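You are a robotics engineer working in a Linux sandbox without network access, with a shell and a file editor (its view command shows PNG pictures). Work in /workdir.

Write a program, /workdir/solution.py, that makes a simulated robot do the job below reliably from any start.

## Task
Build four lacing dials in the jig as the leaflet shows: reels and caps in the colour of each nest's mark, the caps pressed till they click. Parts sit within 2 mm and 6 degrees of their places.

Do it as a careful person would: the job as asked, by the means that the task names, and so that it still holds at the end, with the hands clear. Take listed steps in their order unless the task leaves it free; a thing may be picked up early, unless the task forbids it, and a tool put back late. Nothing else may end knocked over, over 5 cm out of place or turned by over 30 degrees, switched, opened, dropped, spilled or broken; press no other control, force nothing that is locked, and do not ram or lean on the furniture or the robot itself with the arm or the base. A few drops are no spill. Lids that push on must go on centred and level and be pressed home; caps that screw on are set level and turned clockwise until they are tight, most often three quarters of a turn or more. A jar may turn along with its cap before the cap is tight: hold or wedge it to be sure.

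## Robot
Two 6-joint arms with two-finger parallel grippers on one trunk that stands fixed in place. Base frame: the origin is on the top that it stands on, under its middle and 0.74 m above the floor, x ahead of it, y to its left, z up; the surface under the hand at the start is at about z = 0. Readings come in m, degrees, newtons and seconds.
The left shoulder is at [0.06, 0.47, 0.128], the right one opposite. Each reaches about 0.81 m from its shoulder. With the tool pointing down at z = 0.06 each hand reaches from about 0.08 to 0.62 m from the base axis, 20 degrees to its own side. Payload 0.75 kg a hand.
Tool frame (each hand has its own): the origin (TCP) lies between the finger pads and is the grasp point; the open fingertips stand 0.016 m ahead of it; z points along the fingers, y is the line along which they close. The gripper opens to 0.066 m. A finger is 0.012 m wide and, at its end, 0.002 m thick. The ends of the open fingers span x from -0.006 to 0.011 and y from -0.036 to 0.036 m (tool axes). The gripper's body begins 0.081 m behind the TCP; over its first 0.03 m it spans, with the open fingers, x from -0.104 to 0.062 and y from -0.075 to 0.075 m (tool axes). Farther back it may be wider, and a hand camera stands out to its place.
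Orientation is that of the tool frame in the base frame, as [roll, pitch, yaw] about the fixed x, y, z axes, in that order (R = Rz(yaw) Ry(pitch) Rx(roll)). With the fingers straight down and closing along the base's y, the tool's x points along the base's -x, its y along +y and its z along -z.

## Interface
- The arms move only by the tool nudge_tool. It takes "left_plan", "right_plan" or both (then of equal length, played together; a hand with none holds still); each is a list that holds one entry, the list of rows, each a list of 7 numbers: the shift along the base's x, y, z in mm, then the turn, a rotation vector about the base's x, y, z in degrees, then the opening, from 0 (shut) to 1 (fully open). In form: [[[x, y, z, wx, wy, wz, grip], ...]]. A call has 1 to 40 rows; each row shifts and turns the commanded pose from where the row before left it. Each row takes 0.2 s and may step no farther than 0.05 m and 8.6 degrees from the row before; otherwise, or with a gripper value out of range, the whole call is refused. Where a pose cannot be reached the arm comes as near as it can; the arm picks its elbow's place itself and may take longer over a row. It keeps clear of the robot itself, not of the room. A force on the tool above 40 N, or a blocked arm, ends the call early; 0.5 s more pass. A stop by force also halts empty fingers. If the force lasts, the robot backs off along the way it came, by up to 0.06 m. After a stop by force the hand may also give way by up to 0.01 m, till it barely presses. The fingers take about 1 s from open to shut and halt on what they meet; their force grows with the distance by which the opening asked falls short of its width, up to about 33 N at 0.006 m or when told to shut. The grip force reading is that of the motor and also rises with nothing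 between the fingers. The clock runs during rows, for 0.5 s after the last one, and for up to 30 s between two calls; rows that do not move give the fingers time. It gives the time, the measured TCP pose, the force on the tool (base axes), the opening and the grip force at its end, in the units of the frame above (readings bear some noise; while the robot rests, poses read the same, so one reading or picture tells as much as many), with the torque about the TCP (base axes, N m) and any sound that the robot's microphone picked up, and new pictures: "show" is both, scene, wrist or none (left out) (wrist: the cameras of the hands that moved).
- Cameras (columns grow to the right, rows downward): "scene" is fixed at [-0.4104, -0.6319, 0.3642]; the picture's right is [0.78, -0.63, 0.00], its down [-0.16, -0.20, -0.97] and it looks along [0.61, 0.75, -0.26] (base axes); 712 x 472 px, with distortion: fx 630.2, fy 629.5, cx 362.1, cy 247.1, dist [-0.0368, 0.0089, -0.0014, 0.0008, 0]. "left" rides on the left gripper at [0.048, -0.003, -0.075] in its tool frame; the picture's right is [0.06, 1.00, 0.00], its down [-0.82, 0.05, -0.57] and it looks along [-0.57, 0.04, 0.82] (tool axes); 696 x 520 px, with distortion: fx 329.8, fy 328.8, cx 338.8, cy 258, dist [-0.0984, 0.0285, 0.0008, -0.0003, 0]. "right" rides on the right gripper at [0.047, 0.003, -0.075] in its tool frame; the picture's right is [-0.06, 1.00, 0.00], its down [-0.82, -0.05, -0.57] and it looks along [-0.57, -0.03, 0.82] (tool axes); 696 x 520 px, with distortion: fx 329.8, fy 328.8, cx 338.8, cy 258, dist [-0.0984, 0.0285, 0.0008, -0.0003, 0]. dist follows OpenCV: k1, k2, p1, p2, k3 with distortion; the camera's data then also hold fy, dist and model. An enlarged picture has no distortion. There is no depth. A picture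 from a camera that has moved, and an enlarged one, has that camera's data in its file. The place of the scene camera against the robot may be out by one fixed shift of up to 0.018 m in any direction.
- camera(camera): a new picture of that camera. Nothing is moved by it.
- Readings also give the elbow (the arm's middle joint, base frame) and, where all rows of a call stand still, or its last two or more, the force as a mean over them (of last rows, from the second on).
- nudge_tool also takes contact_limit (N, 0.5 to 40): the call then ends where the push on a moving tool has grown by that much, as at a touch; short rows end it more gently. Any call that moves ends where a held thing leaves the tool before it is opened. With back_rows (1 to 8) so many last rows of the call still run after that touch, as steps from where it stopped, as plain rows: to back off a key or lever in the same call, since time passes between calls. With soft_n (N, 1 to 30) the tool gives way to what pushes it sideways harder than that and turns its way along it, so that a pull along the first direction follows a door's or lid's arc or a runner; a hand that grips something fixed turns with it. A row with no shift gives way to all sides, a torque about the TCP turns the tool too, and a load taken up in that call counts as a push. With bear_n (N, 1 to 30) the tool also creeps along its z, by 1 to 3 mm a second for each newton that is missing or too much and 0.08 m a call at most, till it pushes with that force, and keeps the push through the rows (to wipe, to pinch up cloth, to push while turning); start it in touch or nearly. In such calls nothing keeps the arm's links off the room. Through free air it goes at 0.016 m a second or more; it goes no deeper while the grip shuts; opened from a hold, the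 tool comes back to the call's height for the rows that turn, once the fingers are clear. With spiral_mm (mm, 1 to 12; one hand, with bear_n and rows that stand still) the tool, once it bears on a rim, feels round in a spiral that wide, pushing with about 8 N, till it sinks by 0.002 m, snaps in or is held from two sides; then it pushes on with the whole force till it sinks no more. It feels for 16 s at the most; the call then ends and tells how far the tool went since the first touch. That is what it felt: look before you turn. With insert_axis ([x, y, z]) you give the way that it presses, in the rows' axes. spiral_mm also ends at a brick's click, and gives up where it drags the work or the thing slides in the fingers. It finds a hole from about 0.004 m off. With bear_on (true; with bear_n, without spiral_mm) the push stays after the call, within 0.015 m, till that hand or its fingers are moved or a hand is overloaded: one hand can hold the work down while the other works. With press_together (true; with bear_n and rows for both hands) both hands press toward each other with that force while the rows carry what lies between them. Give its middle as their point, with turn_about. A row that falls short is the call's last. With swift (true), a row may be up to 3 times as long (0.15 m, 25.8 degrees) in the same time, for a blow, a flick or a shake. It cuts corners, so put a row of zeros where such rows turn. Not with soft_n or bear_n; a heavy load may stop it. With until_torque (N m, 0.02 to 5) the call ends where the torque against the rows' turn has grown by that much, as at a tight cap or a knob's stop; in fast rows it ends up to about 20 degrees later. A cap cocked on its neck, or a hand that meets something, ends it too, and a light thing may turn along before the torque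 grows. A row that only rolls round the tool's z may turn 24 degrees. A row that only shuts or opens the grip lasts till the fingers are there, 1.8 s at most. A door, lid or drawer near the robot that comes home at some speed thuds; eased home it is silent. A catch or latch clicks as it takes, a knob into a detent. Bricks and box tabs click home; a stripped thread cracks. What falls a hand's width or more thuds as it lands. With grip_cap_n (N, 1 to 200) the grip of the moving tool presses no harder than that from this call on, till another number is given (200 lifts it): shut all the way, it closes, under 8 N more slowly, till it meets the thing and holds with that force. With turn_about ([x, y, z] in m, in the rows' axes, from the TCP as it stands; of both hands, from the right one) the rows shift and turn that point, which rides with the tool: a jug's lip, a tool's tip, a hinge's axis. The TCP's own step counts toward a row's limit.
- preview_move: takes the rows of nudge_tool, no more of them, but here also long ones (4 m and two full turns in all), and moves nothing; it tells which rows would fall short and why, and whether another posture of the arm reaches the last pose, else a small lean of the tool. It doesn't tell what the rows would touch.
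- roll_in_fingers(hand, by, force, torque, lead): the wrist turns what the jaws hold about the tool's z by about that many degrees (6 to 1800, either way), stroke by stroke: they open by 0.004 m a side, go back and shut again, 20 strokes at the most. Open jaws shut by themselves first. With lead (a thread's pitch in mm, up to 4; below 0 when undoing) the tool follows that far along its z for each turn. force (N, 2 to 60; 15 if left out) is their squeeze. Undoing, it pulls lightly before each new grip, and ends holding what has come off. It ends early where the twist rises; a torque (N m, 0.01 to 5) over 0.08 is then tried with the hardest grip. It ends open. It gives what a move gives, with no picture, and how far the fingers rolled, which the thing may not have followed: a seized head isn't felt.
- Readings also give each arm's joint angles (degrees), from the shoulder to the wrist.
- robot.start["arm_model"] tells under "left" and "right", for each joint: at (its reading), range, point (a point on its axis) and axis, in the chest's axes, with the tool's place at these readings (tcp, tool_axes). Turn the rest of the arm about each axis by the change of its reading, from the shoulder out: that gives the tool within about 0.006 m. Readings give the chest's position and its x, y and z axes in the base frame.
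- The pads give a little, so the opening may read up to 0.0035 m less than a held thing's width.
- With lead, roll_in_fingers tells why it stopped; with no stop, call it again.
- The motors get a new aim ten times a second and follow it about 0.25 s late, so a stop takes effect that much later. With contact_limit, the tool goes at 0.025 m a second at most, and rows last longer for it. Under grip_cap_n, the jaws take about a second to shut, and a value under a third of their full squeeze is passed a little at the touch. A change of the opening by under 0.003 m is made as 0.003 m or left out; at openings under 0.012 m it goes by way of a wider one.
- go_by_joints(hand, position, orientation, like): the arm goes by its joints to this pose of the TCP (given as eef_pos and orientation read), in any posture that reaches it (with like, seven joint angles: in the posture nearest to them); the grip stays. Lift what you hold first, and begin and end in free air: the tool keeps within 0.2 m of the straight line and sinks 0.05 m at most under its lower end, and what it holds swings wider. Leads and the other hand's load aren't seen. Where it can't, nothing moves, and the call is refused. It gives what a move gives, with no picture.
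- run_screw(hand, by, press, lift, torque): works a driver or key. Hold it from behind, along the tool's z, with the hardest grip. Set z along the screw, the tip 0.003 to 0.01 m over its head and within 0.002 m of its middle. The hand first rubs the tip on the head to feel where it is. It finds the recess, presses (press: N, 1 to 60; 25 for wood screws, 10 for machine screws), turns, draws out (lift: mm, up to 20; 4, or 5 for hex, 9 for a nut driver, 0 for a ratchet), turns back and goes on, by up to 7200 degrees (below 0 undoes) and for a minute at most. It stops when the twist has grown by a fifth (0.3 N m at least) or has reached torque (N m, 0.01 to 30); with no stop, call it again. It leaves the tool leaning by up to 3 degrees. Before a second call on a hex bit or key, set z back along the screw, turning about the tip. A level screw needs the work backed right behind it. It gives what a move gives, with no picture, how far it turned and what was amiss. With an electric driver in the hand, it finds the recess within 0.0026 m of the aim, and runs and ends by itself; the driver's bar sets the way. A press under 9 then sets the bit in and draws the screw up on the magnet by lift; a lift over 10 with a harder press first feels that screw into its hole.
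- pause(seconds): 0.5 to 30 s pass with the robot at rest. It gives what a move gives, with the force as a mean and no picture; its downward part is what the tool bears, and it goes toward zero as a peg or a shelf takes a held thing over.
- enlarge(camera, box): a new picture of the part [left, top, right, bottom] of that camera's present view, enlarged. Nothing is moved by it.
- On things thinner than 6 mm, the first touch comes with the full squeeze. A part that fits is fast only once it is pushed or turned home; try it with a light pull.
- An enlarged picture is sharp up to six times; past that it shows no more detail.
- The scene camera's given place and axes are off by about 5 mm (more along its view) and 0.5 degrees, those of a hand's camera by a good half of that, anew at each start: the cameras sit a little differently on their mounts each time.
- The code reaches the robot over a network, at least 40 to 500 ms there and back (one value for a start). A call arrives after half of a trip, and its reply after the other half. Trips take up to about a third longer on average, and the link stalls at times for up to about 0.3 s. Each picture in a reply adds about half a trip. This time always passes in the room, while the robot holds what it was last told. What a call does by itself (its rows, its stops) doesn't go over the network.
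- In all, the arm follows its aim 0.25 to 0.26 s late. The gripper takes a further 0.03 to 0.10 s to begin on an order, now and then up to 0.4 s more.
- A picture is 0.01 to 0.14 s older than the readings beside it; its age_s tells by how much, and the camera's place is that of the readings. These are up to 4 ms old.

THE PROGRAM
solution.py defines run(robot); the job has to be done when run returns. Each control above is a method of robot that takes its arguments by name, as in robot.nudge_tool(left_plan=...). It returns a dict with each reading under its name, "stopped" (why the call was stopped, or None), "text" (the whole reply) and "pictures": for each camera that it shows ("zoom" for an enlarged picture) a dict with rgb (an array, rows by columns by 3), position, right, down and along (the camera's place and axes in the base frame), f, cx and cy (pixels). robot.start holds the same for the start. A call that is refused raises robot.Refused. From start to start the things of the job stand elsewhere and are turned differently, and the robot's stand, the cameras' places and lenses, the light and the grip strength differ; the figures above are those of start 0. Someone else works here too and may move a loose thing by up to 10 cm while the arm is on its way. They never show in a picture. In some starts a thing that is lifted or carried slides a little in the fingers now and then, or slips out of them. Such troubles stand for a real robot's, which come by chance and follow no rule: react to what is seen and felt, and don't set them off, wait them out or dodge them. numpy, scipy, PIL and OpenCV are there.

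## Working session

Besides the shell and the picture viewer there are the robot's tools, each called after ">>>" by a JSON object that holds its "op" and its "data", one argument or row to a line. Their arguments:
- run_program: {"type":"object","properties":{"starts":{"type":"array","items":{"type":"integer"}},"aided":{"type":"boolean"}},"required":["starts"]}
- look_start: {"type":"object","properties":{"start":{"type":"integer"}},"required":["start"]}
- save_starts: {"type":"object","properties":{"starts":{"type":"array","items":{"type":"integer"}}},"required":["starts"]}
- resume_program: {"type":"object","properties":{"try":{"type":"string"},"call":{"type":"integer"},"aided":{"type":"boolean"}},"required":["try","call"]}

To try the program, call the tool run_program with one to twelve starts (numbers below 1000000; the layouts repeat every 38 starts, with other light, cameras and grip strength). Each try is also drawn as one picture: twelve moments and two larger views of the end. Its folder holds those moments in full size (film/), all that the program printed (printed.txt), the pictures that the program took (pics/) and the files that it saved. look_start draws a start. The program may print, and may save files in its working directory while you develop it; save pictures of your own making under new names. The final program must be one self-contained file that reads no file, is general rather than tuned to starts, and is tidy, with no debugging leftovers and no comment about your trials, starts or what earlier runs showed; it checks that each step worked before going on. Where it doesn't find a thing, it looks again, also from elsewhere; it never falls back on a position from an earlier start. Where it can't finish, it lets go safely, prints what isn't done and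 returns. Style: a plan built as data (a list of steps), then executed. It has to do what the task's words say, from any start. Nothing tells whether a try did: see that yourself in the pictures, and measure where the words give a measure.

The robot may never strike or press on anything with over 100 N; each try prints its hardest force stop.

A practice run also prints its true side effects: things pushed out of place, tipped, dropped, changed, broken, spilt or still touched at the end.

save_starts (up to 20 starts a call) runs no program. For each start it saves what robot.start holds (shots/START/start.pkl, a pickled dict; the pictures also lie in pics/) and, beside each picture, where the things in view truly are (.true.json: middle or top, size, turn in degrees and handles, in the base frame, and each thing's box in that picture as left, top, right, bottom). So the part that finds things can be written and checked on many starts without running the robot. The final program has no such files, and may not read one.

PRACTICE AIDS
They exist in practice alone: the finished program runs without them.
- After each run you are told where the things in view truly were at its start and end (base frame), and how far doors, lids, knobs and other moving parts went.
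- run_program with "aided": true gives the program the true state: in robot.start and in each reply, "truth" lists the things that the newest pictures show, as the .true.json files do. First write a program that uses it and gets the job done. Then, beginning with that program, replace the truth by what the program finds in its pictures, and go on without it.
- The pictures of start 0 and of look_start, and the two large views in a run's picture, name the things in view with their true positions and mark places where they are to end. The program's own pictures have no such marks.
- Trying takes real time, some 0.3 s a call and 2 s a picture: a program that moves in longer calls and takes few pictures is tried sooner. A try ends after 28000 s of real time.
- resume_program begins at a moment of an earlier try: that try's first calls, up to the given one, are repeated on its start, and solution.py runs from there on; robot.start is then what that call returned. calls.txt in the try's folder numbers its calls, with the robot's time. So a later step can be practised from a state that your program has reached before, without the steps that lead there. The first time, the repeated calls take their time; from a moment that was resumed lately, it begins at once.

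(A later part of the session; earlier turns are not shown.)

```bash
cd /workdir && cat src/60_bench.py src/70_moves.py src/90_plan.py
```

```text
# ---------------------------------------------------------------------------- the bench

CELL = 5.0
LEAFLET_LEAN, LEAFLET_HEIGHT = 0.35, 275.0
BODY = np.array([(x, y, z) for z in (-81, -150) for x in (-35, 25) for y in (-75, -38, 0, 38, 75)]
                + [(x, y, z) for z in (-81, -150) for x in (-104, -70) for y in (-25, 25)]
                + [(x, y, z) for x, z in ((45, -66), (57, -68), (62, -81)) for y in (-16, 0, 16)])


@cache
def hand_points(opening):
    """Points on the outside of the fingers and of the gripper's body, in the tool's frame."""
    fingers = [(x, side * (opening / 2 + out), TIP[2] - rise)
               for rise in (0, 4, 8, 13, 19, 26, 40, 60) for side in (1, -1)
               for x in np.linspace(-1 - 0.36 * rise, 10 + 0.2 * rise, 3) for out in (0, 3 + 0.44 * rise)]
    return np.vstack([fingers, BODY])


def gap_to_box(points, box):
    return np.linalg.norm(np.maximum(np.maximum(box[0] - points, points - box[1]), 0), axis=1)


def gap_to_tube(points, radius, top, stretch=0.0, foot=-np.inf):
    out = np.hypot(np.maximum(np.abs(points[:, 0]) - stretch, 0), points[:, 1]) - radius
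    return np.hypot(np.maximum(out, 0), points[:, 2] - np.clip(points[:, 2], foot, top))


class Bench:
    """What the cameras have shown so far: loose parts, the dials in the jig, and the leaflet."""

    def __init__(self, arms):
        self.arms = arms
        self.calibration = Calibration(arms)
        self.marks = None
        self.loose = []
        self.dials = [[] for _ in NEST_Y]       # the parts in each nest, posed in the jig's frame
        self.green = {}
        self.failed = []                        # holds that did not work
        self.barred = []                        # holds that the robot would not go to
        self.missing = []                       # parts as they were last seen before they went
        self.dropped = None                     # a part that fell and has not been seen since
        self.extent = np.zeros((2, 2))          # the box round all parts seen, which lies on the bench
        x, y = np.meshgrid(*(np.arange(low, high, CELL) for low, high in BENCH.T), indexing="ij")
        self.cells = np.stack([x, y, 0 * x], -1)
        self.seen_bare, self.seen_pale, self.taken = np.zeros((3, *x.shape), bool)
        self.leaflet_gap = np.full(x.shape, 1000.0)

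    @property
    def jig(self):
        return self.calibration.jig

    def built(self):
        return [part.moved(self.jig) for dial in self.dials for part in dial]

    def seat(self, nest, kind):
        """Where a part belongs, in the jig's frame: in the nest, or on the housing's axis."""
        x, y = self.dials[nest][0].pose.t[:2] if self.dials[nest] else (0, NEST_Y[nest])
        return Pose.flat(x, y, kind.seat)

    def colour_for(self, nest, kind):
        return kind.colours[0] if len(kind.colours) == 1 else self.marks[nest]

    def known_hulls(self, arm):
        """Hulls round the parts in the jig, those that have fallen, and the one in this hand."""
        parts = self.built() + [part for part in self.loose if part.fallen]
        parts += [arm.held.moved(arm.tool)] if arm.held else []
        return [hull for part in parts for hull in part.hulls(2.5)]

    def masks(self, arm, view):
        green = bench_colour(view)
        if green is not None:
            self.green[arm] = green
        return colour_masks(view, self.green[arm])

    def note(self, arm, view):
        """Bring the map up to date with a view; returns the loose parts that it shows."""
        view = view.without([self.jig(corners(PLATE + [(-2, -2, 0), (2, 2, 1)]))] + self.known_hulls(arm))
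        masks = self.masks(arm, view)
        self.note_ground(view, masks)
        found = find_parts(view, masks)
        for old in [part for part in self.loose if not part.fallen]:
            new = min(found, key=lambda part: apart(part.pose.t, old.pose.t), default=None)
            if new and apart(new.pose.t, old.pose.t) < 20:
                if apart(new.pose.t, old.pose.t) < 10 and new.doubt > 1.5 * old.doubt:
                    found[found.index(new)] = old
                self.loose.remove(old)
            elif is_gone(view, masks, old):
                self.lose(old)
        self.loose += found
        places = np.vstack([self.extent, *(part.pose.t[:2] for part in found)])
        self.extent = np.array([places.min(axis=0), places.max(axis=0)])
        return found

    def tiles(self, view):
        """Points over the bench and the jig that this view shows from near by."""
        step = round(TILE / CELL - 0.5)
        points = self.cells[::step, ::step].reshape(-1, 3)
        points = points + np.outer(np.where(gap_to_box(self.jig.inverse()(points), PLATE) < 10, 25, 9), UP)
        rays = view.pose.t - points
        near = np.linalg.norm(rays[:, :2], axis=1) < 1.1 * view.pose.t[2]
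        unhidden = np.all([self.gap_to_leaflet(points + rays * share) > 0 for share in (0, 0.15, 0.3)], axis=0)
        return points[near & unhidden & view.shows(view.project(points))]

    def guesses(self, arm, view, kind, colour, points, count=1):
        """Scored poses, best first, in which a part that is not on the map may lie near these points."""
        masks = colour_masks(view, self.green[arm])
        parts, mask = self.loose + self.built(), masks[..., COLOURS.index(colour)]
        alike = [hull for part in parts if part.colour == colour for hull in part.hulls(1.0)]
        alike += [self.jig(corners(np.array([(MARK_X[0] - 1, y - 19, 0), (MARK_X[1] + 1, y + 19, 0)])))
                  for y, mark in zip(NEST_Y, self.marks) if mark == colour]
        edges = joined([jig_shape(self.marks, range(4)).inner, *plate_edges(-JIG_TOP)]).moved(self.jig)
        known = view.covered_by([edges.points] + [hull for part in parts for hull in part.hulls(3.0)])
        layers = np.float32(np.dstack([mask, mask * (1 - view.covered_by(alike)), view.near(edges, 1.8),
                                       np.maximum(masks[..., 0], known)]))
        guesses = [guess for point in points for guess in guesses_near(view, layers, kind, colour, point, count)]
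        return sorted(guesses, key=lambda guess: -guess[0])

    def rested(self, part, eye):
        """A part that was made out in a picture, slid along the line of sight onto the surface that
        it nearly rests on; None if it cannot lie so, or is on the map already."""
        inside = self.depth_in_jig(part.middle)
        floors = [floor for floor, may in ((0.0, inside < 5), (JIG_TOP - 0.7, inside > -5)) if may]
        rise = min((part.lowest - floor for floor in floors), key=abs)
        others = [other for other in self.loose + self.built() if other.is_a(part.kind, part.colour)]
        if (not -9 < rise < (30 if inside > -15 else 13)
                or any(np.linalg.norm(other.middle - part.middle) < 6.5 for other in others)):
            return None
        ray = part.middle - eye
        return replace(part, pose=part.pose.shifted(-0.7 * rise * ray / ray[2])) if rise < 5 else part

    def nest_of(self, part):
        """The nest in which a part is due next, if it lies about there; else None."""
        in_jig = self.jig.inverse() @ part.pose
        for nest, dial in enumerate(self.dials):
            due = len(dial) == KINDS.index(part.kind) and part.colour == self.colour_for(nest, part.kind)
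            if due and apart(in_jig.t, self.seat(nest, part.kind).t) < 7 and in_jig.tilt < 12 * DEG:
                return nest
        return None

    def depth_in_jig(self, point):
        """How far inside the jig's outline a point lies."""
        in_jig = self.jig.inverse()(point)
        return np.minimum(in_jig - PLATE[0], PLATE[1] - in_jig)[:2].min()

    def take_in(self, part):
        """Enter a part that was found after a fall, as standing or as fallen."""
        part.fallen = part.pose.tilt > 10 * DEG or part.lowest > 5
        part.floor = JIG_TOP * (self.depth_in_jig(part.middle) > 0)
        if not part.fallen:
            part.pose, part.doubt = Pose.flat(*part.pose.t[:2], 0, part.pose.yaw), 300.0
        self.loose.append(part)

    def lose(self, part):
        self.loose = [other for other in self.loose if other is not part]
        self.missing.append(part)

    def note_ground(self, view, masks):
        """Map what is bare; the leaflet is the large patch behind the jig that no view has shown bare."""
        in_camera = view.pose.inverse()(self.cells)
        pixels = view.pixels(in_camera)
        shown = view.shows(pixels) & (in_camera[..., 2] > 0.6 * np.linalg.norm(in_camera, axis=-1))
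        bare = cv2.erode(masks[..., 0], np.ones((7, 7), np.uint8))
        self.seen_bare |= shown & (view.sample(bare, pixels) > 0.5)
        self.taken[shown] = view.sample(cv2.blur(masks[..., 0], (3, 3)), pixels)[shown] < 0.3
        self.seen_pale |= shown & (view.sample(masks[..., 0], pixels) < 0.5)
        patch = np.uint8(self.seen_pale & ~self.seen_bare & (self.jig.inverse()(self.cells)[..., 0] > 50))
        patch = cv2.morphologyEx(patch, cv2.MORPH_OPEN, np.ones((15, 15), np.uint8))
        self.leaflet_gap = np.minimum(cv2.distanceTransform(1 - patch, cv2.DIST_L2, 5), 200) * CELL

    def gap_to_leaflet(self, points):
        shifted = points[:, :2] - np.outer(points[:, 2], LEAFLET_LEAN * self.jig.R[:2, 0])
        cell = np.clip(np.int32((shifted - BENCH[0]) / CELL + 0.5), 0, np.array(self.leaflet_gap.shape) - 1)
        return np.maximum(self.leaflet_gap[cell[:, 0], cell[:, 1]], points[:, 2] - LEAFLET_HEIGHT)

    def gap_to_tall(self, points, hands=()):
        """The least distance from these points to the leaflet, the post, the arms' bases and
        these hands."""
        gaps = [self.gap_to_leaflet(points), gap_to_tube(points, 45, 60), gap_to_tube(points, 28, 600)]
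        gaps += [gap_to_tube(points - arm.pivots[0] * (1, 1, 0), 70, 150) for arm in self.arms]
        gaps += [gap_to_tube(points - hand * (1, 1, 0), 130, 600) for hand in hands]
        return min(gap.min() for gap in gaps)

    def clearance(self, stance, opening, ignored, floor):
        """The least distance from a hand to the arms' base plates, the parts, and the jig unless
        that is the floor on which it works."""
        points = hand_pose(stance)(hand_points(opening))
        gaps = [gap_to_box(self.jig.inverse()(points + UP * 6 * (floor > 0)), PLATE).min()]
        gaps += [gap_to_tube(points - arm.pivots[0] * (1, 1, 0), 105, 12).min() for arm in self.arms]
        for part in self.loose + self.built():
            if part is not ignored and apart(part.pose.t, points[0]) < 200:
                local = part.pose.inverse()(points)
                gaps += [gap_to_tube(local, outer, high, stretch, low).min()
                         for _, outer, low, high, stretch in part.shape.solids]
        return min(gaps)

    def free_spots(self, kind, ignored):
        """Places seen bare in front of the robot where a part could stand, and the room there."""
        x, y = self.cells[::2, ::2, 0], np.abs(self.cells[::2, ::2, 1])
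        chosen = self.seen_bare[::2, ::2] & (y < 300) & (x > 200 - 0.25 * y) & (x < min(460, self.extent[1, 0] + 20))
        spots = self.cells[::2, ::2][chosen]
        unknown = cv2.distanceTransform(np.uint8(~self.taken), cv2.DIST_L2, 5)[::2, ::2][chosen] * CELL
        gaps = [gap_to_box(self.jig.inverse()(spots), PLATE) - 5, unknown + 3]
        gaps += [np.linalg.norm(spots - other.pose.t, axis=1) - other.kind.radius
                 for other in self.loose if other is not ignored]
        room = np.min(gaps, axis=0) - kind.radius
        return spots[room > 9], room[room > 9]

    def fit_jig(self, arm, view, search):
        empty = [nest for nest, dial in enumerate(self.dials) if not dial]
        view = view.without(self.known_hulls(arm))
        pose = view.pose.inverse() @ self.jig
        for reach in (search, 1.2):
            fit = fit_shape([view], jig_shape(self.marks, empty), pose, [5] * 3 + [DEG] * 3, reach)
            pose = fit.pose
        return fit if fit.share > 0.55 and fit.matched > 50 else None


def apart(a, b):
    return np.hypot(a[0] - b[0], a[1] - b[1])


def is_seated(kind, pose, seat):
    between = seat.inverse() @ pose
    highest, steepest = {HOUSING: (1.5, 4), REEL: (4, 5.5), RING: (1.8, 5), CAP: (1.1, 3)}[kind]
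    square = kind is not HOUSING or abs(wrap(between.yaw, np.pi)) < 12 * DEG
    return (np.hypot(*between.t[:2]) < 3 and -5 < between.t[2] < highest
            and between.tilt < steepest * DEG and square)


def is_gone(view, masks, part):
    """Whether the view shows bare bench where the part was."""
    points = np.vstack(part.hulls())
    if view.pose.inverse()(points)[:, 2].min() < 20 or view.shows(view.project(points)).mean() < 0.9:
        return False
    return masks[view.covered_by(part.hulls()) > 0, 0].mean() > 0.8

# ---------------------------------------------------------------------------- getting about

TRAVEL = 62.0                   # fingertip height at which a carried part clears everything low
HUBS = ((250, 300), (230, 170), (330, 420), (190, 260))     # open places to turn at, y to the arm's side


def stance_at(x, y, z, yaw=0.0, lean=0.0):
    return np.array([x, y, z, yaw, lean], float)


def raised(arm, stance, z):
    """A stance lifted to a height; near the arm's base, which bulges, it backs along the fingers."""
    rise = max(z - stance[2], 0)
    back = min(rise, 50) * np.tan(stance[4]) * (apart(stance, arm.pivots[0]) < 145)
    return stance + np.r_[-back * turn(UP * stance[3])[:2, 0], rise, 0, 0]


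def toward(stance, place, distance):
    way = np.r_[place[:2] - stance[:2], 0, 0, 0]
    return stance + way * min(1, distance / np.linalg.norm(way))


def stances_along(waypoints):
    stances = []
    for start, end in zip(waypoints, waypoints[1:]):
        way = end - start
        count = np.ceil(max(np.linalg.norm(way[:3]) / 28, np.abs(way[3:]).max() / (6 * DEG)) - 0.02)
        if count:
            shares = np.linspace(0, 1, int(count) + 2)[1:]
            stances += [start + way * (0.5 * s + 0.25 - 0.25 * np.cos(np.pi * s)) for s in shares]
    return stances or [waypoints[-1]]


def ways_to(arm, goal):
    """Lists of waypoints to a stance, shortest first: straight, or by way of an open place."""
    start = arm.stance
    first, last = raised(arm, start, TRAVEL), raised(arm, goal, TRAVEL)
    middles = [[]]
    for x, y in HUBS:
        hub = np.array([x, y * arm.side, (first[2] + last[2]) / 2])
        middles.append([np.r_[hub, (first[3:] + last[3:]) / 2]])
        middles += [[np.r_[hub, end[3], end[4] * share] for end in (first, last)] for share in (1, 0)]
    if apart(start, goal) < 10 and np.abs(start[3:] - goal[3:]).max() < 10 * DEG:
        return [[start, goal]]
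    return sorted(([start, first, *middle, last, goal] for middle in middles),
                  key=lambda way: len(stances_along(way)))


def find_path(bench, arm, goal, then=()):
    """A path of joint readings to a stance that keeps clear of all tall things, or None.

    The stances in `then` must be in reach from its end as well."""
    points = hand_points(FULL_OPENING)
    ends, hands = [arm.stance, goal, *then], [other.tool.t for other in bench.arms if other is not arm]
    needed = min(25, min(bench.gap_to_tall(hand_pose(end)(points), hands) for end in ends) - 3)
    refusals = 0
    for way in ways_to(arm, goal):
        stances = stances_along(way)
        if any(bench.gap_to_tall(hand_pose(stance)(points), hands) < needed for stance in stances):
            continue
        path = [arm.angles_for(stance, 12 * DEG, INWARD_SWING + DEG) for stance in [*stances, *then]]
        if any(angles is None for angles in path):
            continue
        if arm.may_follow(path):
            return path[:len(stances)]
        refusals += 1
        if refusals == 3:
            break
    return None


class NoWay(Setback):
    """The hand stayed where it was, as no way led to its goal."""


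def go(bench, arm, goal, then=()):
    path = find_path(bench, arm, goal, then)
    if path is None:
        raise NoWay(f"the {arm.name} hand found no way")
    if not arm.follow(path):
        raise Setback(f"the {arm.name} hand was stopped")


# ---------------------------------------------------------------------------- the plan

@dataclass(frozen=True)
class Step:
    words: str
    action: callable
    arguments: tuple = ()


def fitting(kind, nest):
    return Step(f"fit a {kind.name} in nest {nest + 1} from the left", Job.fit_part, (kind, nest))


def checking(nest):
    return Step(f"check the dial in nest {nest + 1}", Job.check_dial, (nest,))


LEFT, RIGHT = 0, 1
OTHER_NESTS = (1, 2, 3)
ATTEMPTS = 20
PLAN = [
    Step("calibrate the left arm at the jig", Job.calibrate, (LEFT,)),
    Step("calibrate the right arm at the jig", Job.calibrate, (RIGHT,)),
    Step("look over the right of the bench", Job.survey, (RIGHT,)),
    Step("look over the left of the bench", Job.survey, (LEFT,)),
    *(fitting(kind, 0) for kind in (HOUSING, REEL, RING, CAP)),
    checking(0),
    *(fitting(kind, nest) for kind in (HOUSING, REEL, RING) for nest in OTHER_NESTS),
    *(step for nest in OTHER_NESTS for step in (fitting(CAP, nest), checking(nest))),
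    checking(0),
    Step("take the hands away", Job.withdraw),
]


def attempt(job, action, *arguments):
    """Do something once; returns what went wrong, or None."""
    try:
        action(job, *arguments)
    except (Setback, job.robot.Refused, ArithmeticError, LookupError, ValueError, cv2.error) as setback:
        say(setback)  #D
        if not isinstance(setback, Setback): import traceback; say(traceback.format_exc())  #D
        return str(setback) or type(setback).__name__
    return None


def carry_out(job, step):
    """Do a step, tidying up after each setback; returns the last setback if it never worked."""
    for _ in range(ATTEMPTS):
        setback = attempt(job, step.action, *step.arguments)
        if setback is None:
            return None
        if all(attempt(job, Job.recover) for _ in range(8)):
            break
    return setback


def run(robot):
    job = Job(robot)
    for number, step in enumerate(PLAN):
        setback = carry_out(job, step)
        if setback:
            attempt(job, Job.withdraw)
            print(f"Stopped: {setback}. Not done:", "; ".join(step.words for step in PLAN[number:]))
            return
    print("Four dials are built and their caps have snapped home.")
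```

```bash
cd /workdir && cat src/75_holds.py src/55_hunt.py; cat dev/tail.py dev/x8.py dev/lib.py; ls; ls runs 2>/dev/null | tail -20
```

```text
# ---------------------------------------------------------------------------- choosing a hold

LEANS = np.radians([0, -12, 12, -23, 23, -33, 33, -40, 42, -43, 49, 54, 57, 60])
NEST_LEANS = LEANS[:5]
NEAR_LEANS = np.radians([-36, 50])      # how far the hand may lean to set a part down about upright
EDGE_LEANS = np.radians([-44, 59])      # and on its edge
FINE_YAWS = np.radians(np.arange(-180, 180, 5))
YAWS = FINE_YAWS[::3]
EASY_REACH = 500.0


@dataclass
class Hold:
    """A way for one hand to stand round a part."""
    cost: float
    arm: Arm
    stance: np.ndarray
    opening: float

    def is_like(self, arm, stance, distance, angle):
        return (self.arm is arm and apart(self.stance, stance) < distance
                and np.abs(self.stance[3:] - stance[3:]).max() < angle)

    @property
    def margins(self):
        """The stance, and one a little nearer the arm's base that corrections may lead to."""
        return [self.stance, toward(self.stance, self.arm.pivots[0], 8) - (0, 0, 2, 0, 0)]


def facing(arm, place, yaw, lean=0.0):
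    """A stance whose yaw is counted the way that the arm's wrist can turn."""
    bearing = arm.bearing(place)
    return np.r_[place, bearing + wrap(yaw - bearing), lean]


def stance_round(arm, part, yaw, lean):
    """The stance at which the fingers take a part; they reach well past the middle of one on edge."""
    slant = np.sin(part.pose.tilt)
    fingers = hand_pose(stance_at(0, 0, 0, yaw, lean)).R[:, 2]
    place = (part.waist - UP * (1.2 + 2 * slant - 2 * abs(np.sin(lean)))
             + fingers * 4 * slant ** 2 * part.kind.is_disc)
    place[2] = max(place[2], part.floor + 0.8 + 2 * abs(np.sin(lean)))
    return facing(arm, place, yaw, lean)


def stance_over(hold, part):
    """The stance from which a part is looked at before it is gripped; a disc is not seen edge-on."""
    height = np.interp(hold.stance[4], (20 * DEG, 55 * DEG), (52, 36)) + max(part.lowest, 0)
    above = raised(hold.arm, hold.stance, max(height, part.highest + 12))
    heading = np.r_[turn(UP * above[3])[:, 0], 0, 0]
    beside = [raised(hold.arm, above + heading * shift, TRAVEL) for shift in (25, -25, 50, -50)]
    for stance in [above, *beside]:
        ray = hand_pose(stance)(hold.arm.mount.t) - part.middle
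        slanting = abs(ray @ part.pose.R[:, 2]) > 0.3 * np.linalg.norm(ray)
        if not part.kind.is_disc or slanting and in_reach(hold.arm, stance):
            return stance
    return above


def in_reach(arm, stance):
    untwisted = abs(stance[3] - arm.bearing(hand_pose(stance)(WRIST))) < 160 * DEG
    return untwisted and all(arm.angles_for(s) is not None for s in (stance, raised(arm, stance, TRAVEL)))


def strain(bench, arm, stance):
    """What a stance costs for leaning, a long or cramped reach, tall things near and having failed."""
    pose = hand_pose(stance)
    tall = bench.gap_to_tall(pose(hand_points(FULL_OPENING)))
    cramp = 215 - np.linalg.norm(pose((-11, 0, -77)) - (*arm.pivots[0, :2], 35))
    barred = any(hold.is_like(arm, stance, 4, 2 * DEG) for hold in bench.barred)
    if barred or tall < 8 or cramp > 45 or pose(BODY)[:, 2].min() < 5 or not in_reach(arm, stance):
        return np.inf
    failures = sum(hold.is_like(arm, stance, 20, 17 * DEG) for hold in bench.failed)
    stretch = apart(pose(WRIST), arm.pivots[0]) - EASY_REACH
    excess = np.maximum([stretch / 25, cramp / 6, (35 - tall) / 6, arm.swing(pose) / DEG - 73.5], 0)
    return abs(stance[4]) / (3 * DEG) + excess @ excess + 10 * failures


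def holds_at(bench, arm, part, leans=LEANS, yaws=YAWS, ignored=None):
    """The ways this hand can stand round a part without touching anything, best first."""
    holds = []
    for lean in leans if apart(part.pose.t, arm.pivots[0]) < 720 else ():
        if holds and min(hold.cost for hold in holds) < abs(lean) / (3 * DEG):
            break
        for yaw in yaws:
            stance = stance_round(arm, part, yaw, lean)
            cost = strain(bench, arm, stance) + (wrap(yaw - arm.bearing(stance) / 2) / 1.5) ** 2
            for spare in (7.0, 4.0) if cost < np.inf else ():
                low = bench.clearance(stance, part.width + 2 * spare, ignored or part, part.floor)
                if low > (5 if spare > 5 else 1.5):
                    cost += max(0, 9 - low) ** 2 / 4 + 7 - spare
                    holds.append(Hold(cost, arm, stance, part.width + 2 * spare))
                    break
    return sorted(holds, key=lambda hold: hold.cost)


def hold_at_nest(bench, arm, part, nest, lean, turns):
    """The best way for this hand to stand over a nest, turned by one of these angles against
    the jig, or None; its camera is best on the marks' side."""
    seated = Part(part.kind, part.colour, bench.jig @ bench.seat(nest, part.kind))
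    stances = [stance_round(arm, seated, bench.jig.yaw + angle, lean) for angle in turns]
    holds = [Hold(strain(bench, arm, stance) + min(12, (wrap(angle) / 0.6) ** 2), arm, stance, 0.0)
             for stance, angle in zip(stances, turns)]
    return min((hold for hold in holds if hold.cost < np.inf), key=lambda hold: hold.cost, default=None)


def direct_routes(bench, part, nest):
    """Ways to take an upright part straight to a nest: (hold at the part, hold at the nest)."""
    for arm in bench.arms:
        best = np.inf
        for lean in NEST_LEANS:
            end = abs(lean) / (1.5 * DEG) < best and hold_at_nest(bench, arm, part, nest, lean, YAWS[::2])
            for start in holds_at(bench, arm, part, [lean]) if end else ():
                if part.kind is HOUSING:
                    turns = start.stance[3] - part.pose.yaw + np.array([0, np.pi])
                    end = hold_at_nest(bench, arm, part, nest, lean, turns)
                if end and start.cost + end.cost < best:
                    best = start.cost + end.cost
                    yield start, end


def hold_at_free_spot(bench, giver, part, lean, taker, taking_leans, room_wanted=30, ignored=None):
    """A way for one hand to set a part down where another, or the same, can pick it up; or None.

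    Its cost counts the picking up as well."""
    spots, room = bench.free_spots(part.kind, ignored)
    reach = np.array([np.linalg.norm((spots - arm.pivots[0])[:, :2], axis=1) for arm in (giver, taker)])
    excess = np.maximum(np.maximum(reach - EASY_REACH, 0) / 25, np.maximum(300 - reach, 0) / 50)
    costs = np.sum(excess ** 2, axis=0) + np.maximum(room_wanted - room, 0) ** 2 / room_wanted
    holds, tried = [], []
    for spot in spots[np.argsort(costs + reach[0] / 500)]:
        if len(holds) == 4 or len(tried) == 30:
            break
        if all(apart(spot, other) > 25 for other in tried):
            tried.append(spot)
            there = part.moved(Pose(t=spot - (*part.waist[:2], part.lowest)))
            for taking in holds_at(bench, taker, there, taking_leans, YAWS[::2], ignored)[:1]:
                holds += [replace(hold, cost=hold.cost + taking.cost + len(tried))
                          for hold in holds_at(bench, giver, there, [lean], YAWS, ignored)[:1]]
    return min(holds, key=lambda hold: hold.cost, default=None)


def relay_routes(bench, part, nest):
    """Ways to set an upright part down where it can be taken on to the nest; the costs count that."""
    starts = [hold for giver in bench.arms for hold in holds_at(bench, giver, part, yaws=FINE_YAWS)[:1]]
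    for taker in bench.arms:
        ends = [hold_at_nest(bench, taker, part, nest, lean, YAWS[::2]) for lean in NEST_LEANS]
        last = min(filter(None, ends), key=lambda hold: hold.cost, default=None)
        for start in starts if last else ():
            end = hold_at_free_spot(bench, start.arm, part, start.stance[4], taker, last.stance[4:], ignored=part)
            if end:
                yield start, replace(end, cost=end.cost + last.cost)


def holds_across(bench, arm, part, lean):
    """This hand's holds at a fallen part that close square to its axis."""
    axis = part.pose.R[:, 2]
    slant = np.hypot(*axis[:2])
    swerves = YAWS if slant < 0.2 else np.radians([0, 180, 12, -12, 168, -168])
    return holds_at(bench, arm, part, [lean], np.arctan2(axis[1], axis[0]) + swerves)


def righting_routes(bench, part):
    """Ways to set a fallen part down more nearly upright, by leaning the hand from one side to
    the other; failing that, ways to move it as it lies to a place with room for that."""
    turning, moving = [], []
    for arm, lean in product(bench.arms, LEANS):
        for start in holds_across(bench, arm, part, lean)[:6]:
            axis = turn(-UP * start.stance[3]) @ part.pose.R[:, 2]
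            upright = wrap(lean - np.arctan2(-axis[0], axis[2]))
            final = np.clip(upright, *(EDGE_LEANS if abs(upright) > 100 * DEG else NEAR_LEANS))
            left = abs(final - upright)
            if left < 88 * DEG and left < max(part.pose.tilt - 30 * DEG, DEG):
                turning.append((start.cost + left / (2 * DEG), start, final))
            moving.append((start.cost + 100, start, lean))
    for options in (turning, moving):
        for cost, start, final in sorted(options, key=lambda option: option[0])[:4]:
            spin = turn(hand_pose(start.stance).R[:, 1] * (start.stance[4] - final))
            after = part.moved(Pose(spin))
            next_leans = np.radians([49, 54] if after.pose.tilt > 120 * DEG else [0])
            end = hold_at_free_spot(bench, start.arm, after, final, start.arm, next_leans, 60, part)
            if end:
                yield replace(start, cost=cost), replace(end, opening=part.width + 14)
                return


def route_cost(route):
    return route[0].cost + route[1].cost

# ---------------------------------------------------------------------------- finding a fallen part

PATCH, PATCH_PIXEL, TILE = 144, 0.6, 28.0       # a patch's pixels, the mm of one, and the mm between patches
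BINS = 8                                        # directions of edges that are told apart


@cache
def templates(kind, colour):
    """How a part looks in any attitude and at a few sizes: for each, its axes in the camera's
    frame and its size, then the offsets in a patch of some of its edge points and of its body."""
    shape, eye = kind.shape(colour), np.array([0, 0, -150.0])
    body = np.vstack([rim(max((inner + outer) / 2, 0.8 * outer), (low + high) / 2, colour, stretch,
                          count=int(outer)).points for inner, outer, low, high, stretch in shape.solids])
    spins = np.arange(0, np.pi, 30 * DEG) if kind is HOUSING else [0]
    found = []
    for tilt in np.radians([t for t in range(0, 181, 15) if t != 90 or not kind.is_disc]):
        bearings = np.linspace(0, 2 * np.pi, max(1, round(24 * np.sin(tilt))), endpoint=False)
        for bearing, spin in product(bearings, spins):
            axes = turn(UP * bearing) @ turn((0, np.pi - tilt, 0)) @ turn(UP * spin)
            pose = Pose(axes, -axes[:, 2] * kind.height / 2)
            edges = shape.edges(pose.inverse()(eye)).moved(pose)
            edges = edges[np.linspace(0, len(edges.points) - 1, 56).astype(int)]
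            bins = np.rint(np.arctan2(edges.along[:, 0], -edges.along[:, 1]) / np.pi * BINS) % BINS
            for size in (0.94, 1.0, 1.06):
                offsets = [np.rint(p[:, :2] / (1 - p[:, 2:] / eye[2]) * size / PATCH_PIXEL) @ (1, PATCH)
                           for p in (edges.points, pose(body))]
                found.append((axes, size, np.int32(offsets[0] + bins * PATCH ** 2), np.int32(offsets[1])))
    return [np.array(column) for column in zip(*found)]


def patch_toward(view, point):
    """A camera turned straight at a point, and where the view shows each pixel of its patch."""
    ray = point - view.pose.t
    distance = np.linalg.norm(ray)
    right = np.cross(view.pose.R[:, 1], ray)
    right /= np.linalg.norm(right)
    camera = Pose(np.c_[right, np.cross(ray / distance, right), ray / distance], view.pose.t)
    x, y = np.meshgrid(*[(np.arange(PATCH) - PATCH / 2) * PATCH_PIXEL] * 2)
    return camera, distance, view.project(camera(np.stack([x, y, 0 * x + distance], -1)))


def edge_maps(patch):
    """For each direction, how clearly an edge runs near each pixel of a patch (0 to 1)."""
    logs = np.log(cv2.GaussianBlur(patch, (0, 0), 0.6) + 25)
    slopes = np.stack([cv2.Sobel(logs, cv2.CV_32F, *way) / 8 for way in ((1, 0), (0, 1))], -1)
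    steepest = np.argmax(np.linalg.norm(slopes, axis=-1), axis=-1)
    slope = np.take_along_axis(slopes, steepest[..., None, None], axis=2)[:, :, 0]
    strength = np.clip(np.linalg.norm(slope, axis=-1) / 0.04 - 0.25, 0, 1)
    angle = np.arctan2(slope[..., 1], slope[..., 0])
    maps = [cv2.dilate(strength * np.cos(angle - k * np.pi / BINS) ** 10, np.ones((3, 3))) for k in range(BINS)]
    return np.float32([cv2.GaussianBlur(m, (3, 3), 0) for m in maps])


def guesses_near(view, layers, kind, colour, point, count):
    """The best (score, pose) of a part in any attitude about a point.

    `layers` holds four masks: the part's colour, that colour where nothing known explains it,
    the edges of known things, and the ground on which a part may lie."""
    axes, sizes, edge_offsets, body_offsets = templates(kind, colour)
    camera, distance, pixels = patch_toward(view, point)
    shown = view.shows(pixels)
    coloured, fresh, explained, ground = np.moveaxis(view.sample(layers, pixels), -1, 0) * shown
    steps = np.arange(-24, 25, 2) + PATCH // 2
    middles = (steps[:, None] * PATCH + steps).ravel()
    around = np.int32(rim((kind.radius + 4) / PATCH_PIXEL, 0, colour).points[:, :2]) @ (1, PATCH)
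    lies_free = (ground - 0.65 * shown).ravel()[middles[:, None] + around].mean(axis=1) > 0
    filled = cv2.blur(fresh, (int(1.6 * kind.radius / PATCH_PIXEL),) * 2).ravel()[middles] > 0.1
    middles = middles[lies_free & filled]
    if not len(middles):
        return []
    blur = 0.3 * view.focal[0] * PATCH_PIXEL / distance
    maps = edge_maps(view.sample(cv2.GaussianBlur(view.smooth, (0, 0), blur), pixels))
    maps = np.where(shown, np.minimum(maps, 1 - 0.6 * explained), np.float32(0.35))

    def mean_over(image, offsets):
        return sum(image.ravel()[column[:, None] + middles] for column in offsets.T) / offsets.shape[1]

    scores = (mean_over(maps, edge_offsets) * np.minimum(mean_over(coloured, body_offsets) / 0.65, 1) ** 2
              * np.minimum(mean_over(fresh, body_offsets) / 0.4, 1))
    scores *= 0.85 + 0.15 * (axes[:, :, 2] @ camera.R[2])[:, None] ** 2       # things mostly lie flat
    guesses = []
    for best in np.argsort(-scores.max(axis=1))[:400]:
        row, column = divmod(middles[np.argmax(scores[best])], PATCH)
        middle = np.r_[(np.array([column, row]) - PATCH / 2) * PATCH_PIXEL, distance] / sizes[best]
        pose = camera @ Pose(axes[best], middle - axes[best][:, 2] * kind.height / 2)
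        if all(pose.R[:, 2] @ other.R[:, 2] < np.cos(25 * DEG) for _, other in guesses):
            guesses.append((scores[best].max(), pose))
        if len(guesses) == count:
            break
    return guesses


def turned_over(part):
    flip = Pose(turn((np.pi, 0, 0)), UP * part.kind.height)
    return replace(part, pose=part.pose @ flip)


def shows_its_top(view, part):
    """Whether the face of a ring or cap that is turned to the camera is its top: the ring's is
    plain where its foot is stepped, and the cap's bears a pale badge."""
    height = part.kind.height * (part.pose.inverse()(view.pose.t)[2] > 0)
    radii = np.linspace(8.7, 12.7, 17) if part.kind is RING else np.linspace(1, 7, 7)
    pixels = view.project(part.pose(np.stack([rim(radius, height, "pale").points for radius in radii], 1)))
    colours = view.sample(cv2.GaussianBlur(view.smooth, (0, 0), 1.5), pixels)[view.shows(pixels).all(axis=1)]
    if not len(colours):
        return True
    if part.kind is CAP:
        trace('  badge', np.median(colours.min(axis=2) / (colours.max(axis=2) + 1)))  #D
        return np.median(colours.min(axis=2) / (colours.max(axis=2) + 1)) > 0.62
    light = np.log(colours.mean(axis=2) + 4)
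    trace('  plain', np.percentile(np.abs(light[:, 3:] - light[:, :-3]).max(axis=1), (25, 50, 75)) * 100)  #D
    return np.median(np.abs(light[:, 3:] - light[:, :-3]).max(axis=1)) < 0.04


def fit_fallen(view, parts, floor):
    """Fit a part to an enlarged picture from these guesses; the part and its share of edges found."""
    view = copy.copy(view)
    view.either_way = parts[0].kind is RING         # the jig may be paler than a ring, or darker

    def refined(part):
        pose = view.pose.inverse() @ part.pose
        for search in (2.5, 1.2, 1.2):
            fit = fit_shape([view], part.shape, pose, spread_of(part.kind, 6, 6, 10, 15), search)
            pose = fit.pose
        return replace(part, pose=view.pose @ pose), fit

    def merit(pair):
        part, fit = pair
        edge_on = part.kind.is_disc and abs(fit.pose.inverse().t[2]) < 0.15 * np.linalg.norm(fit.pose.t)
        if edge_on or part.lowest < floor - 9:
            return 0.0
        return fit.share ** 2 * np.sqrt(fit.matched) * (0.9 + 0.1 * part.pose.R[2, 2] ** 2)

    level = replace(parts[0], pose=Pose.flat(*parts[0].middle - UP * parts[0].kind.height / 2, parts[0].pose.yaw))
    part, fit = max(map(refined, [*parts, level, turned_over(level)]), key=merit)
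    if part.kind.is_disc and shows_its_top(view, part) != (part.pose.inverse()(view.pose.t)[2] > 0):
        part, fit = refined(turned_over(part))
    return part, fit.share * (merit((part, fit)) > 0)


def spread_of(kind, sideways, upward, tilt, yaw):
    return [sideways, sideways, upward, tilt * DEG, tilt * DEG, yaw * DEG if kind is HOUSING else 1e-4]

# ---- development only
import pickle, time as _time
np.set_printoptions(suppress=True,precision=2,linewidth=200,floatmode='fixed',sign=' ')
LOG=[]; NOTES=[]
def log(*a): trace('*',*a)
def say(*a): print(f'[{len(LOG)-1}]',*a); log(*a)
TRACE=[]
def trace(*a): TRACE.append(' '.join(map(str,(f'[{len(LOG)-1}]',*a))))
def keep(tag,**k): NOTES.append((len(LOG)-1,tag,{n:(('pose',v.R,v.t) if isinstance(v,Pose) else v) for n,v in k.items()}))
def true_near(rb,place,part):
    th=[t for t in (rb.last.get('truth') or []) if part.kind.name.split()[-1] in t['name'] and np.hypot(*(np.array(t['centre'][:2])*1000-place[:2]))<25]
    return [(np.int32(np.round(np.array(t['centre'])*1000)).tolist(),t['yaw'],t['tilt'],t['foot_top_z']) for t in th] if th else ''
class Rec:
    def __init__(s,rb):
        s.rb=rb; s.start=rb.start; s.Refused=rb.Refused; s.add('start',{},rb.start); s.last=rb.start
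    def add(s,n,k,r):
        r=dict(r); r['pictures']={c:dict(p,rgb=cv2.imencode('.png',p['rgb'])[1]) for c,p in (r.get('pictures') or {}).items()}
        LOG.append((n,k,r))
    def __getattr__(s,n):
        def f(**k):
            r=getattr(s.rb,n)(**k); s.add(n,k,r); s.last=r
            extra=[l for l in r['text'].split('\n') if l and not l.startswith(('left_','right_','time_s','chest','left joints','right joints'))]
            if n not in('enlarge','camera') and (r['stopped'] or extra) and 'every row is in reach' not in r['text']: log('  !',n,r['stopped'],str(extra)[:400])
            return r
        return f
_run=globals().get('experiment') or run
def run(robot):
    rec=Rec(robot); t=_time.process_time()
    try: _run(rec)
    except SystemExit as e: say("EXIT",e)
    finally:
        say('calls',len(LOG),'pics',sum(len(r['pictures']) for _,_,r in LOG),'cpu',round(_time.process_time()-t),'t',[r.get('time_s') for _,_,r in LOG if r.get('time_s')][-1:])
        open('trace.txt','w').write('\n'.join(TRACE)+'\n')
        pickle.dump((LOG,NOTES),open('log.pkl','wb'))

# practice only: let parts fall on purpose, to exercise the recovery
_rng=np.random.default_rng(); _place=Job.place; _left=[6]
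def _dropping(self,hold,nest):
    arm=hold.arm
    if _left[0]>0 and _rng.random()<(0.65 if arm.held.kind is RING else 0.25):
        _left[0]-=1
        for _ in range(12):
            s=hold.stance+np.r_[_rng.uniform(-70,35),_rng.uniform(-45,45),0,_rng.uniform(-1,1),0]; s[2]=_rng.uniform(65,85); s[4]=_rng.choice([-35,40,57])*DEG
            try: self.go(arm,s)
            except NoWay: continue
            arm.grip=(arm.held.width+10)/66
            rows=[[0,0,0,*(arm.tool.R[:,1]*np.sign(s[4])*-4).tolist(),arm.grip]]*2
            arm.send([arm.aim.shifted(np.r_[_rng.normal(0,12,2),3])],rest=3); arm.set_opening(0)
            say('DROP',arm.held.kind.name); raise Setback('let fall')
    return _place(self,hold,nest)
Job.place=_dropping
import glob,os,pickle,sys,json
D=os.path.dirname(os.path.abspath(__file__))
_src=''.join(open(f).read() for f in sorted(glob.glob(D+'/../src/*.py')))
exec(compile(_src,'src','exec'))
from tile import tile
from plot import plot
np.set_printoptions(suppress=True,precision=2,linewidth=170,floatmode='fixed',sign=' ')
def cam_pose(p): return Pose(Rotation.from_matrix(np.c_[p['right'],p['down'],p['along']]).as_matrix(),np.array(p['position'])*1000)
def tool_pose(r,h): return Pose(Rotation.from_euler('xyz',r[h+'_orientation'],degrees=True).as_matrix(),np.array(r[h+'_eef_pos'])*1000)
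def draw(view,shape,pose,s=1,im=None,col=(0,255,255),gamma=.7):
    if im is None:
        im=cv2.resize(view.rgb[...,::-1],None,fx=s,fy=s,interpolation=cv2.INTER_CUBIC); im=(255*(im/255.)**gamma).astype(np.uint8)
    e=shape.edges(pose.inverse().t); uv=view.pixels(pose(e.points)); ok=view.shows(uv)
    for u,o in zip(uv,ok):
        if np.all(np.abs(u)<5000): cv2.circle(im,tuple(np.int32(((u+.5)*s-.5)*16)),16,col if o else (255,0,255),-1,cv2.LINE_AA,4)
    return im
def start(s): return pickle.load(open(f'{D}/../shots/{s}/start.pkl','rb'))
def things(s):
    th={}
    for c in('scene','left','right'):
        for t in json.load(open(f'{D}/../shots/{s}/pics/000_{c}.true.json'))['things']: th[(t['name'],tuple(t['centre']))]=t
    return list(th.values())
class Fake:
    def __init__(s,st): s.start=st
def maskim(v):
    b=bench_colour(v); m=colour_masks(v,b); return np.uint8(m@np.array([(0,110,0),(0,0,255),(255,0,0),(255,255,255),(0,0,0)])*(0.5+0.5*v.clear[...,None]))
def gam(rgb,g=.7): return (255*(rgb[...,::-1]/255.)**g).astype(np.uint8)
def load(run):
    LOG,NOTES=pickle.load(open(glob.glob(f'{D}/../runs/{run}*/log.pkl')[0] if not os.path.exists(f'{D}/../runs/{run}/log.pkl') else f'{D}/../runs/{run}/log.pkl','rb'))
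    class P(dict):
        def __getitem__(s,k):
            v=dict.__getitem__(s,k)
            if k=='rgb' and v.ndim<3: v=cv2.imdecode(v,cv2.IMREAD_COLOR)
            return v
    for n,k,r in LOG: r['pictures']={c:P(p) for c,p in r['pictures'].items()}
    return LOG,[(i,t,{n:(Pose(v[1],v[2]) if isinstance(v,tuple) and len(v)==3 and isinstance(v[0],str) and v[0]=='pose' else v) for n,v in d.items()}) for i,t,d in NOTES]
def pics(L): return [(i,c,p) for i,(n,k,r) in enumerate(L) for c,p in r['pictures'].items()]
def log(*a): print(*a)
def keep(*a,**k): pass
def trace(*a): pass
def say(*a): print(*a)
__pycache__
build.sh
dev
ed.py
ev.sh
mont.py
pics
runs
shots
solution.py
src
src_bak1
src_bak2
src_bak3
start0
survey.py
tr.sh
v
030_start14
030_start2
030_start21
030_start29
031_start29
032_start14
033_start11
033_start12
033_start14
033_start15
033_start26
033_start3
033_start30
033_start5
034_start13
034_start4
034_start6
034_start7
034_start8
034_start9
```

```bash
cd /workdir && cat src/50_find.py | sed -n 1,134p; cat tr.sh ev.sh; ./ev.sh 034_start4 540 640 200 | head -50
```

```text
# ---------------------------------------------------------------------------- finding things

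BENCH = np.array([(-200.0, -690.0), (680.0, 690.0)])       # where loose parts are looked for


def blobs(mask):
    closed = cv2.morphologyEx(np.uint8(mask), cv2.MORPH_CLOSE, np.ones((3, 3), np.uint8))
    outlines = cv2.findContours(closed, cv2.RETR_EXTERNAL, cv2.CHAIN_APPROX_NONE)[0]
    return [outline[:, 0] for outline in outlines if len(outline) >= 16]


def find_marks(view, masks):
    """The coloured oblongs that could be the jig's marks: (colour, middle)."""
    marks = []
    for colour in ("red", "blue"):
        for outline in blobs(masks[..., COLOURS.index(colour)] * view.clear):
            footprint = np.float32(view.on_level(outline, JIG_TOP)[:, :2])
            middle, sides, _ = cv2.minAreaRect(footprint)
            if 27 < max(sides) < 46 and 5 < min(sides) < 13 and view.shows(outline).all():
                marks.append((colour, np.array(middle)))
    return marks


def find_jig(view):
    """The colours of the marks from left to right and the jig's fit, if all four marks show."""
    bench = bench_colour(view)
    marks = [] if bench is None else find_marks(view, colour_masks(view, bench))
    model = np.array([(np.mean(MARK_X), y, 0) for y in NEST_Y])
    spread, found = np.array([20, 20, 20, 0.04, 0.04, 0.1]), []
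    for row in permutations(marks[:8], 4):
        colours, middles = zip(*row)
        steps = np.diff(middles, axis=0)
        lengths = np.linalg.norm(steps, axis=1)
        if np.abs(lengths - 66).max() > 14 or np.abs(steps - steps.mean(axis=0)).max() > 9:
            continue
        level = Pose.flat(*np.mean(middles, axis=0), JIG_TOP, np.arctan2(*steps[1] * (1, -1)))
        guess = view.pose.inverse() @ level @ Pose.flat(-np.mean(MARK_X), 0)
        pixels = view.project(np.c_[middles, [JIG_TOP] * 4])
        step = least_squares(lambda s: np.r_[(view.pixels(guess.nudged(s)(model)) - pixels).ravel(),
                                             s / spread], np.zeros(6)).x
        pose = guess.nudged(step)
        for _ in range(3):
            fit = fit_shape([view], jig_shape(colours, range(4)), pose, spread, 1.2)
            pose = fit.pose
        if fit.share > 0.55:
            found.append((colours, fit))
    return max(found, key=lambda pair: pair[1].share, default=None)


def fit_fingers(picture, arm):
    view = View(picture, Pose())
    shape, given = fingers_shape(arm.opening), arm.given_mount.inverse()
    fits = [fit_shape([view], shape, given.shifted((0, 0, depth)), [3] * 3 + [0.3 * DEG] * 3, 8)
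            for depth in (-6, -3, 0, 3, 6)]
    return max(fits, key=lambda fit: fit.matched)


def silhouette(view, part, corner, size):
    mask = np.zeros(size[::-1], np.uint8)
    for points in part.hulls():
        pixels = np.int32((view.project(points) - corner) * 8)
        cv2.fillConvexPoly(mask, cv2.convexHull(pixels), 1, shift=3)
    return mask > 0


def middle_of(mask):
    return np.argwhere(mask).mean(axis=0)[::-1]


def explain_blob(view, masks, outline, kind, colour):
    """Lay an upright part over a blob: how well it covers it (0 to 1), and the part."""
    margin = int(np.ptp(outline, axis=0).max() * 0.6) + 4
    corner = np.maximum(outline.min(axis=0) - margin, 0)
    end = np.minimum(outline.max(axis=0) + margin, view.size)
    window = np.s_[corner[1]:end[1], corner[0]:end[0]]
    clear = view.clear[window] > 0
    blob = cv2.fillPoly(np.zeros(clear.shape, np.uint8), [cv2.convexHull(outline - corner)], 1) > 0
    blob &= clear
    if masks[window][blob, COLOURS.index(colour)].mean() < 0.35:
        return 0.0, None
    target = view.on_level(middle_of(blob) + corner, kind.height / 3)[0]
    footprint = view.on_level(outline, 1.0)[:, :2]
    if not 0.9 < np.ptp(footprint, axis=0).max() / kind.radius < 4.5:
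        return 0.0, None
    best, place = (0.0, None), target * (1, 1, 0)
    for yaw in np.arange(0, np.pi, 15 * DEG) if kind is HOUSING else (0.0,):
        for _ in range(4):
            part = Part(kind, colour, Pose.flat(*place, yaw))
            model = silhouette(view, part, corner, end - corner)
            if not np.any(model & clear):
                return best
            place = place + target - view.on_level(middle_of(model & clear) + corner, kind.height / 3)[0]
        around = cv2.dilate(np.uint8(model), np.ones((9, 9), np.uint8)).astype(bool) & clear & ~model
        if np.any(around) and masks[window][around, 0].mean() > 0.5:
            overlap = np.sum(model & blob) / np.sum((model & clear) | blob)
            best = max(best, (overlap, part), key=lambda pair: pair[0])
    return best


def find_parts(view, masks):
    """The loose parts that stand upright on the bench in this view."""
    parts = []
    for colour in COLOURS[1:]:
        for outline in blobs(masks[..., COLOURS.index(colour)] * view.clear):
            place = view.on_level(outline.mean(axis=0), 5.0)[0]
            if np.any(place[:2] < BENCH[0]) or np.any(place[:2] > BENCH[1]):
                continue
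            if np.linalg.norm((place - view.pose.t)[:2]) > max(1.5 * view.pose.t[2], 170):
                continue
            overlap, part = max((explain_blob(view, masks, outline, kind, colour)
                                 for kind in KINDS if colour in kind.colours), key=lambda pair: pair[0])
            if overlap > 0.76:
                whole = view.shows(view.project(np.vstack(part.hulls(2.0)))).mean()
                part.doubt = np.linalg.norm(place - view.pose.t) * (1 if whole > 0.97 else 4)
                part.overlap = overlap  #D
                if whole > 0.7:
                    parts.append(part)
    return parts


def fit_held(view, part, closing):
    """Fit a held part, posed in the camera's frame; it may have tipped about the closing axis."""
    fits = []
    for angle in (0, -8, 8, -16, 16, -26, 26):
        spin = turn(closing * angle * DEG)
        guess = Pose(spin, part.waist - spin @ part.waist) @ part.pose
        for search in (3, 1.2):
            fit = fit_shape([view], part.shape, guess, spread_of(part.kind, 2, 1.5, 2.5, 5), search)
            guess = fit.pose
        fits.append(fit)
        if fit.share > 0.8:
            break
    return max(fits, key=lambda fit: fit.matched)
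#!/bin/bash
awk -F'[][]' -v a=$2 -v b=$3 '$2>=a && $2<=b' /workdir/runs/$1/trace.txt | cut -c1-${4:-150}
#!/bin/bash
# ev.sh RUN a b : the notable lines of a run between two calls
grep -E "^\[[0-9]+\] (\*|set down|grip)" runs/$1/trace.txt | sed 's/ratchet //g;s/  */ /g;s/\[ /[/g;s/\* //' | awk -v a=$2 -v b=$3 -F'[][]' '$2>=a && $2<=b' | cut -c1-${4:-150}
[547] seated hous l 1 [0.43 -0.68 -0.72] [-0.97 -1.29 0.16] 0.83 103 [([327, 16, 23], 90.0, 0, [0.013, 0.033])]
[559] grip 28.1 26.6 [-0.51 0.40 -0.09]
[571] seated hous l 1 [0.24 0.21 0.27] [0.81 -1.19 7.54] 0.61 69 [([327, -49, 23], 93.0, 0, [0.013, 0.033])]
[577] the reel is not where it was
[585] the reel is not where it was
[593] the reel is not where it was
[601] the reel is not where it was
[609] the reel is not where it was
[617] the reel is not where it was
[625] the reel is not where it was
[633] the reel is not where it was
```

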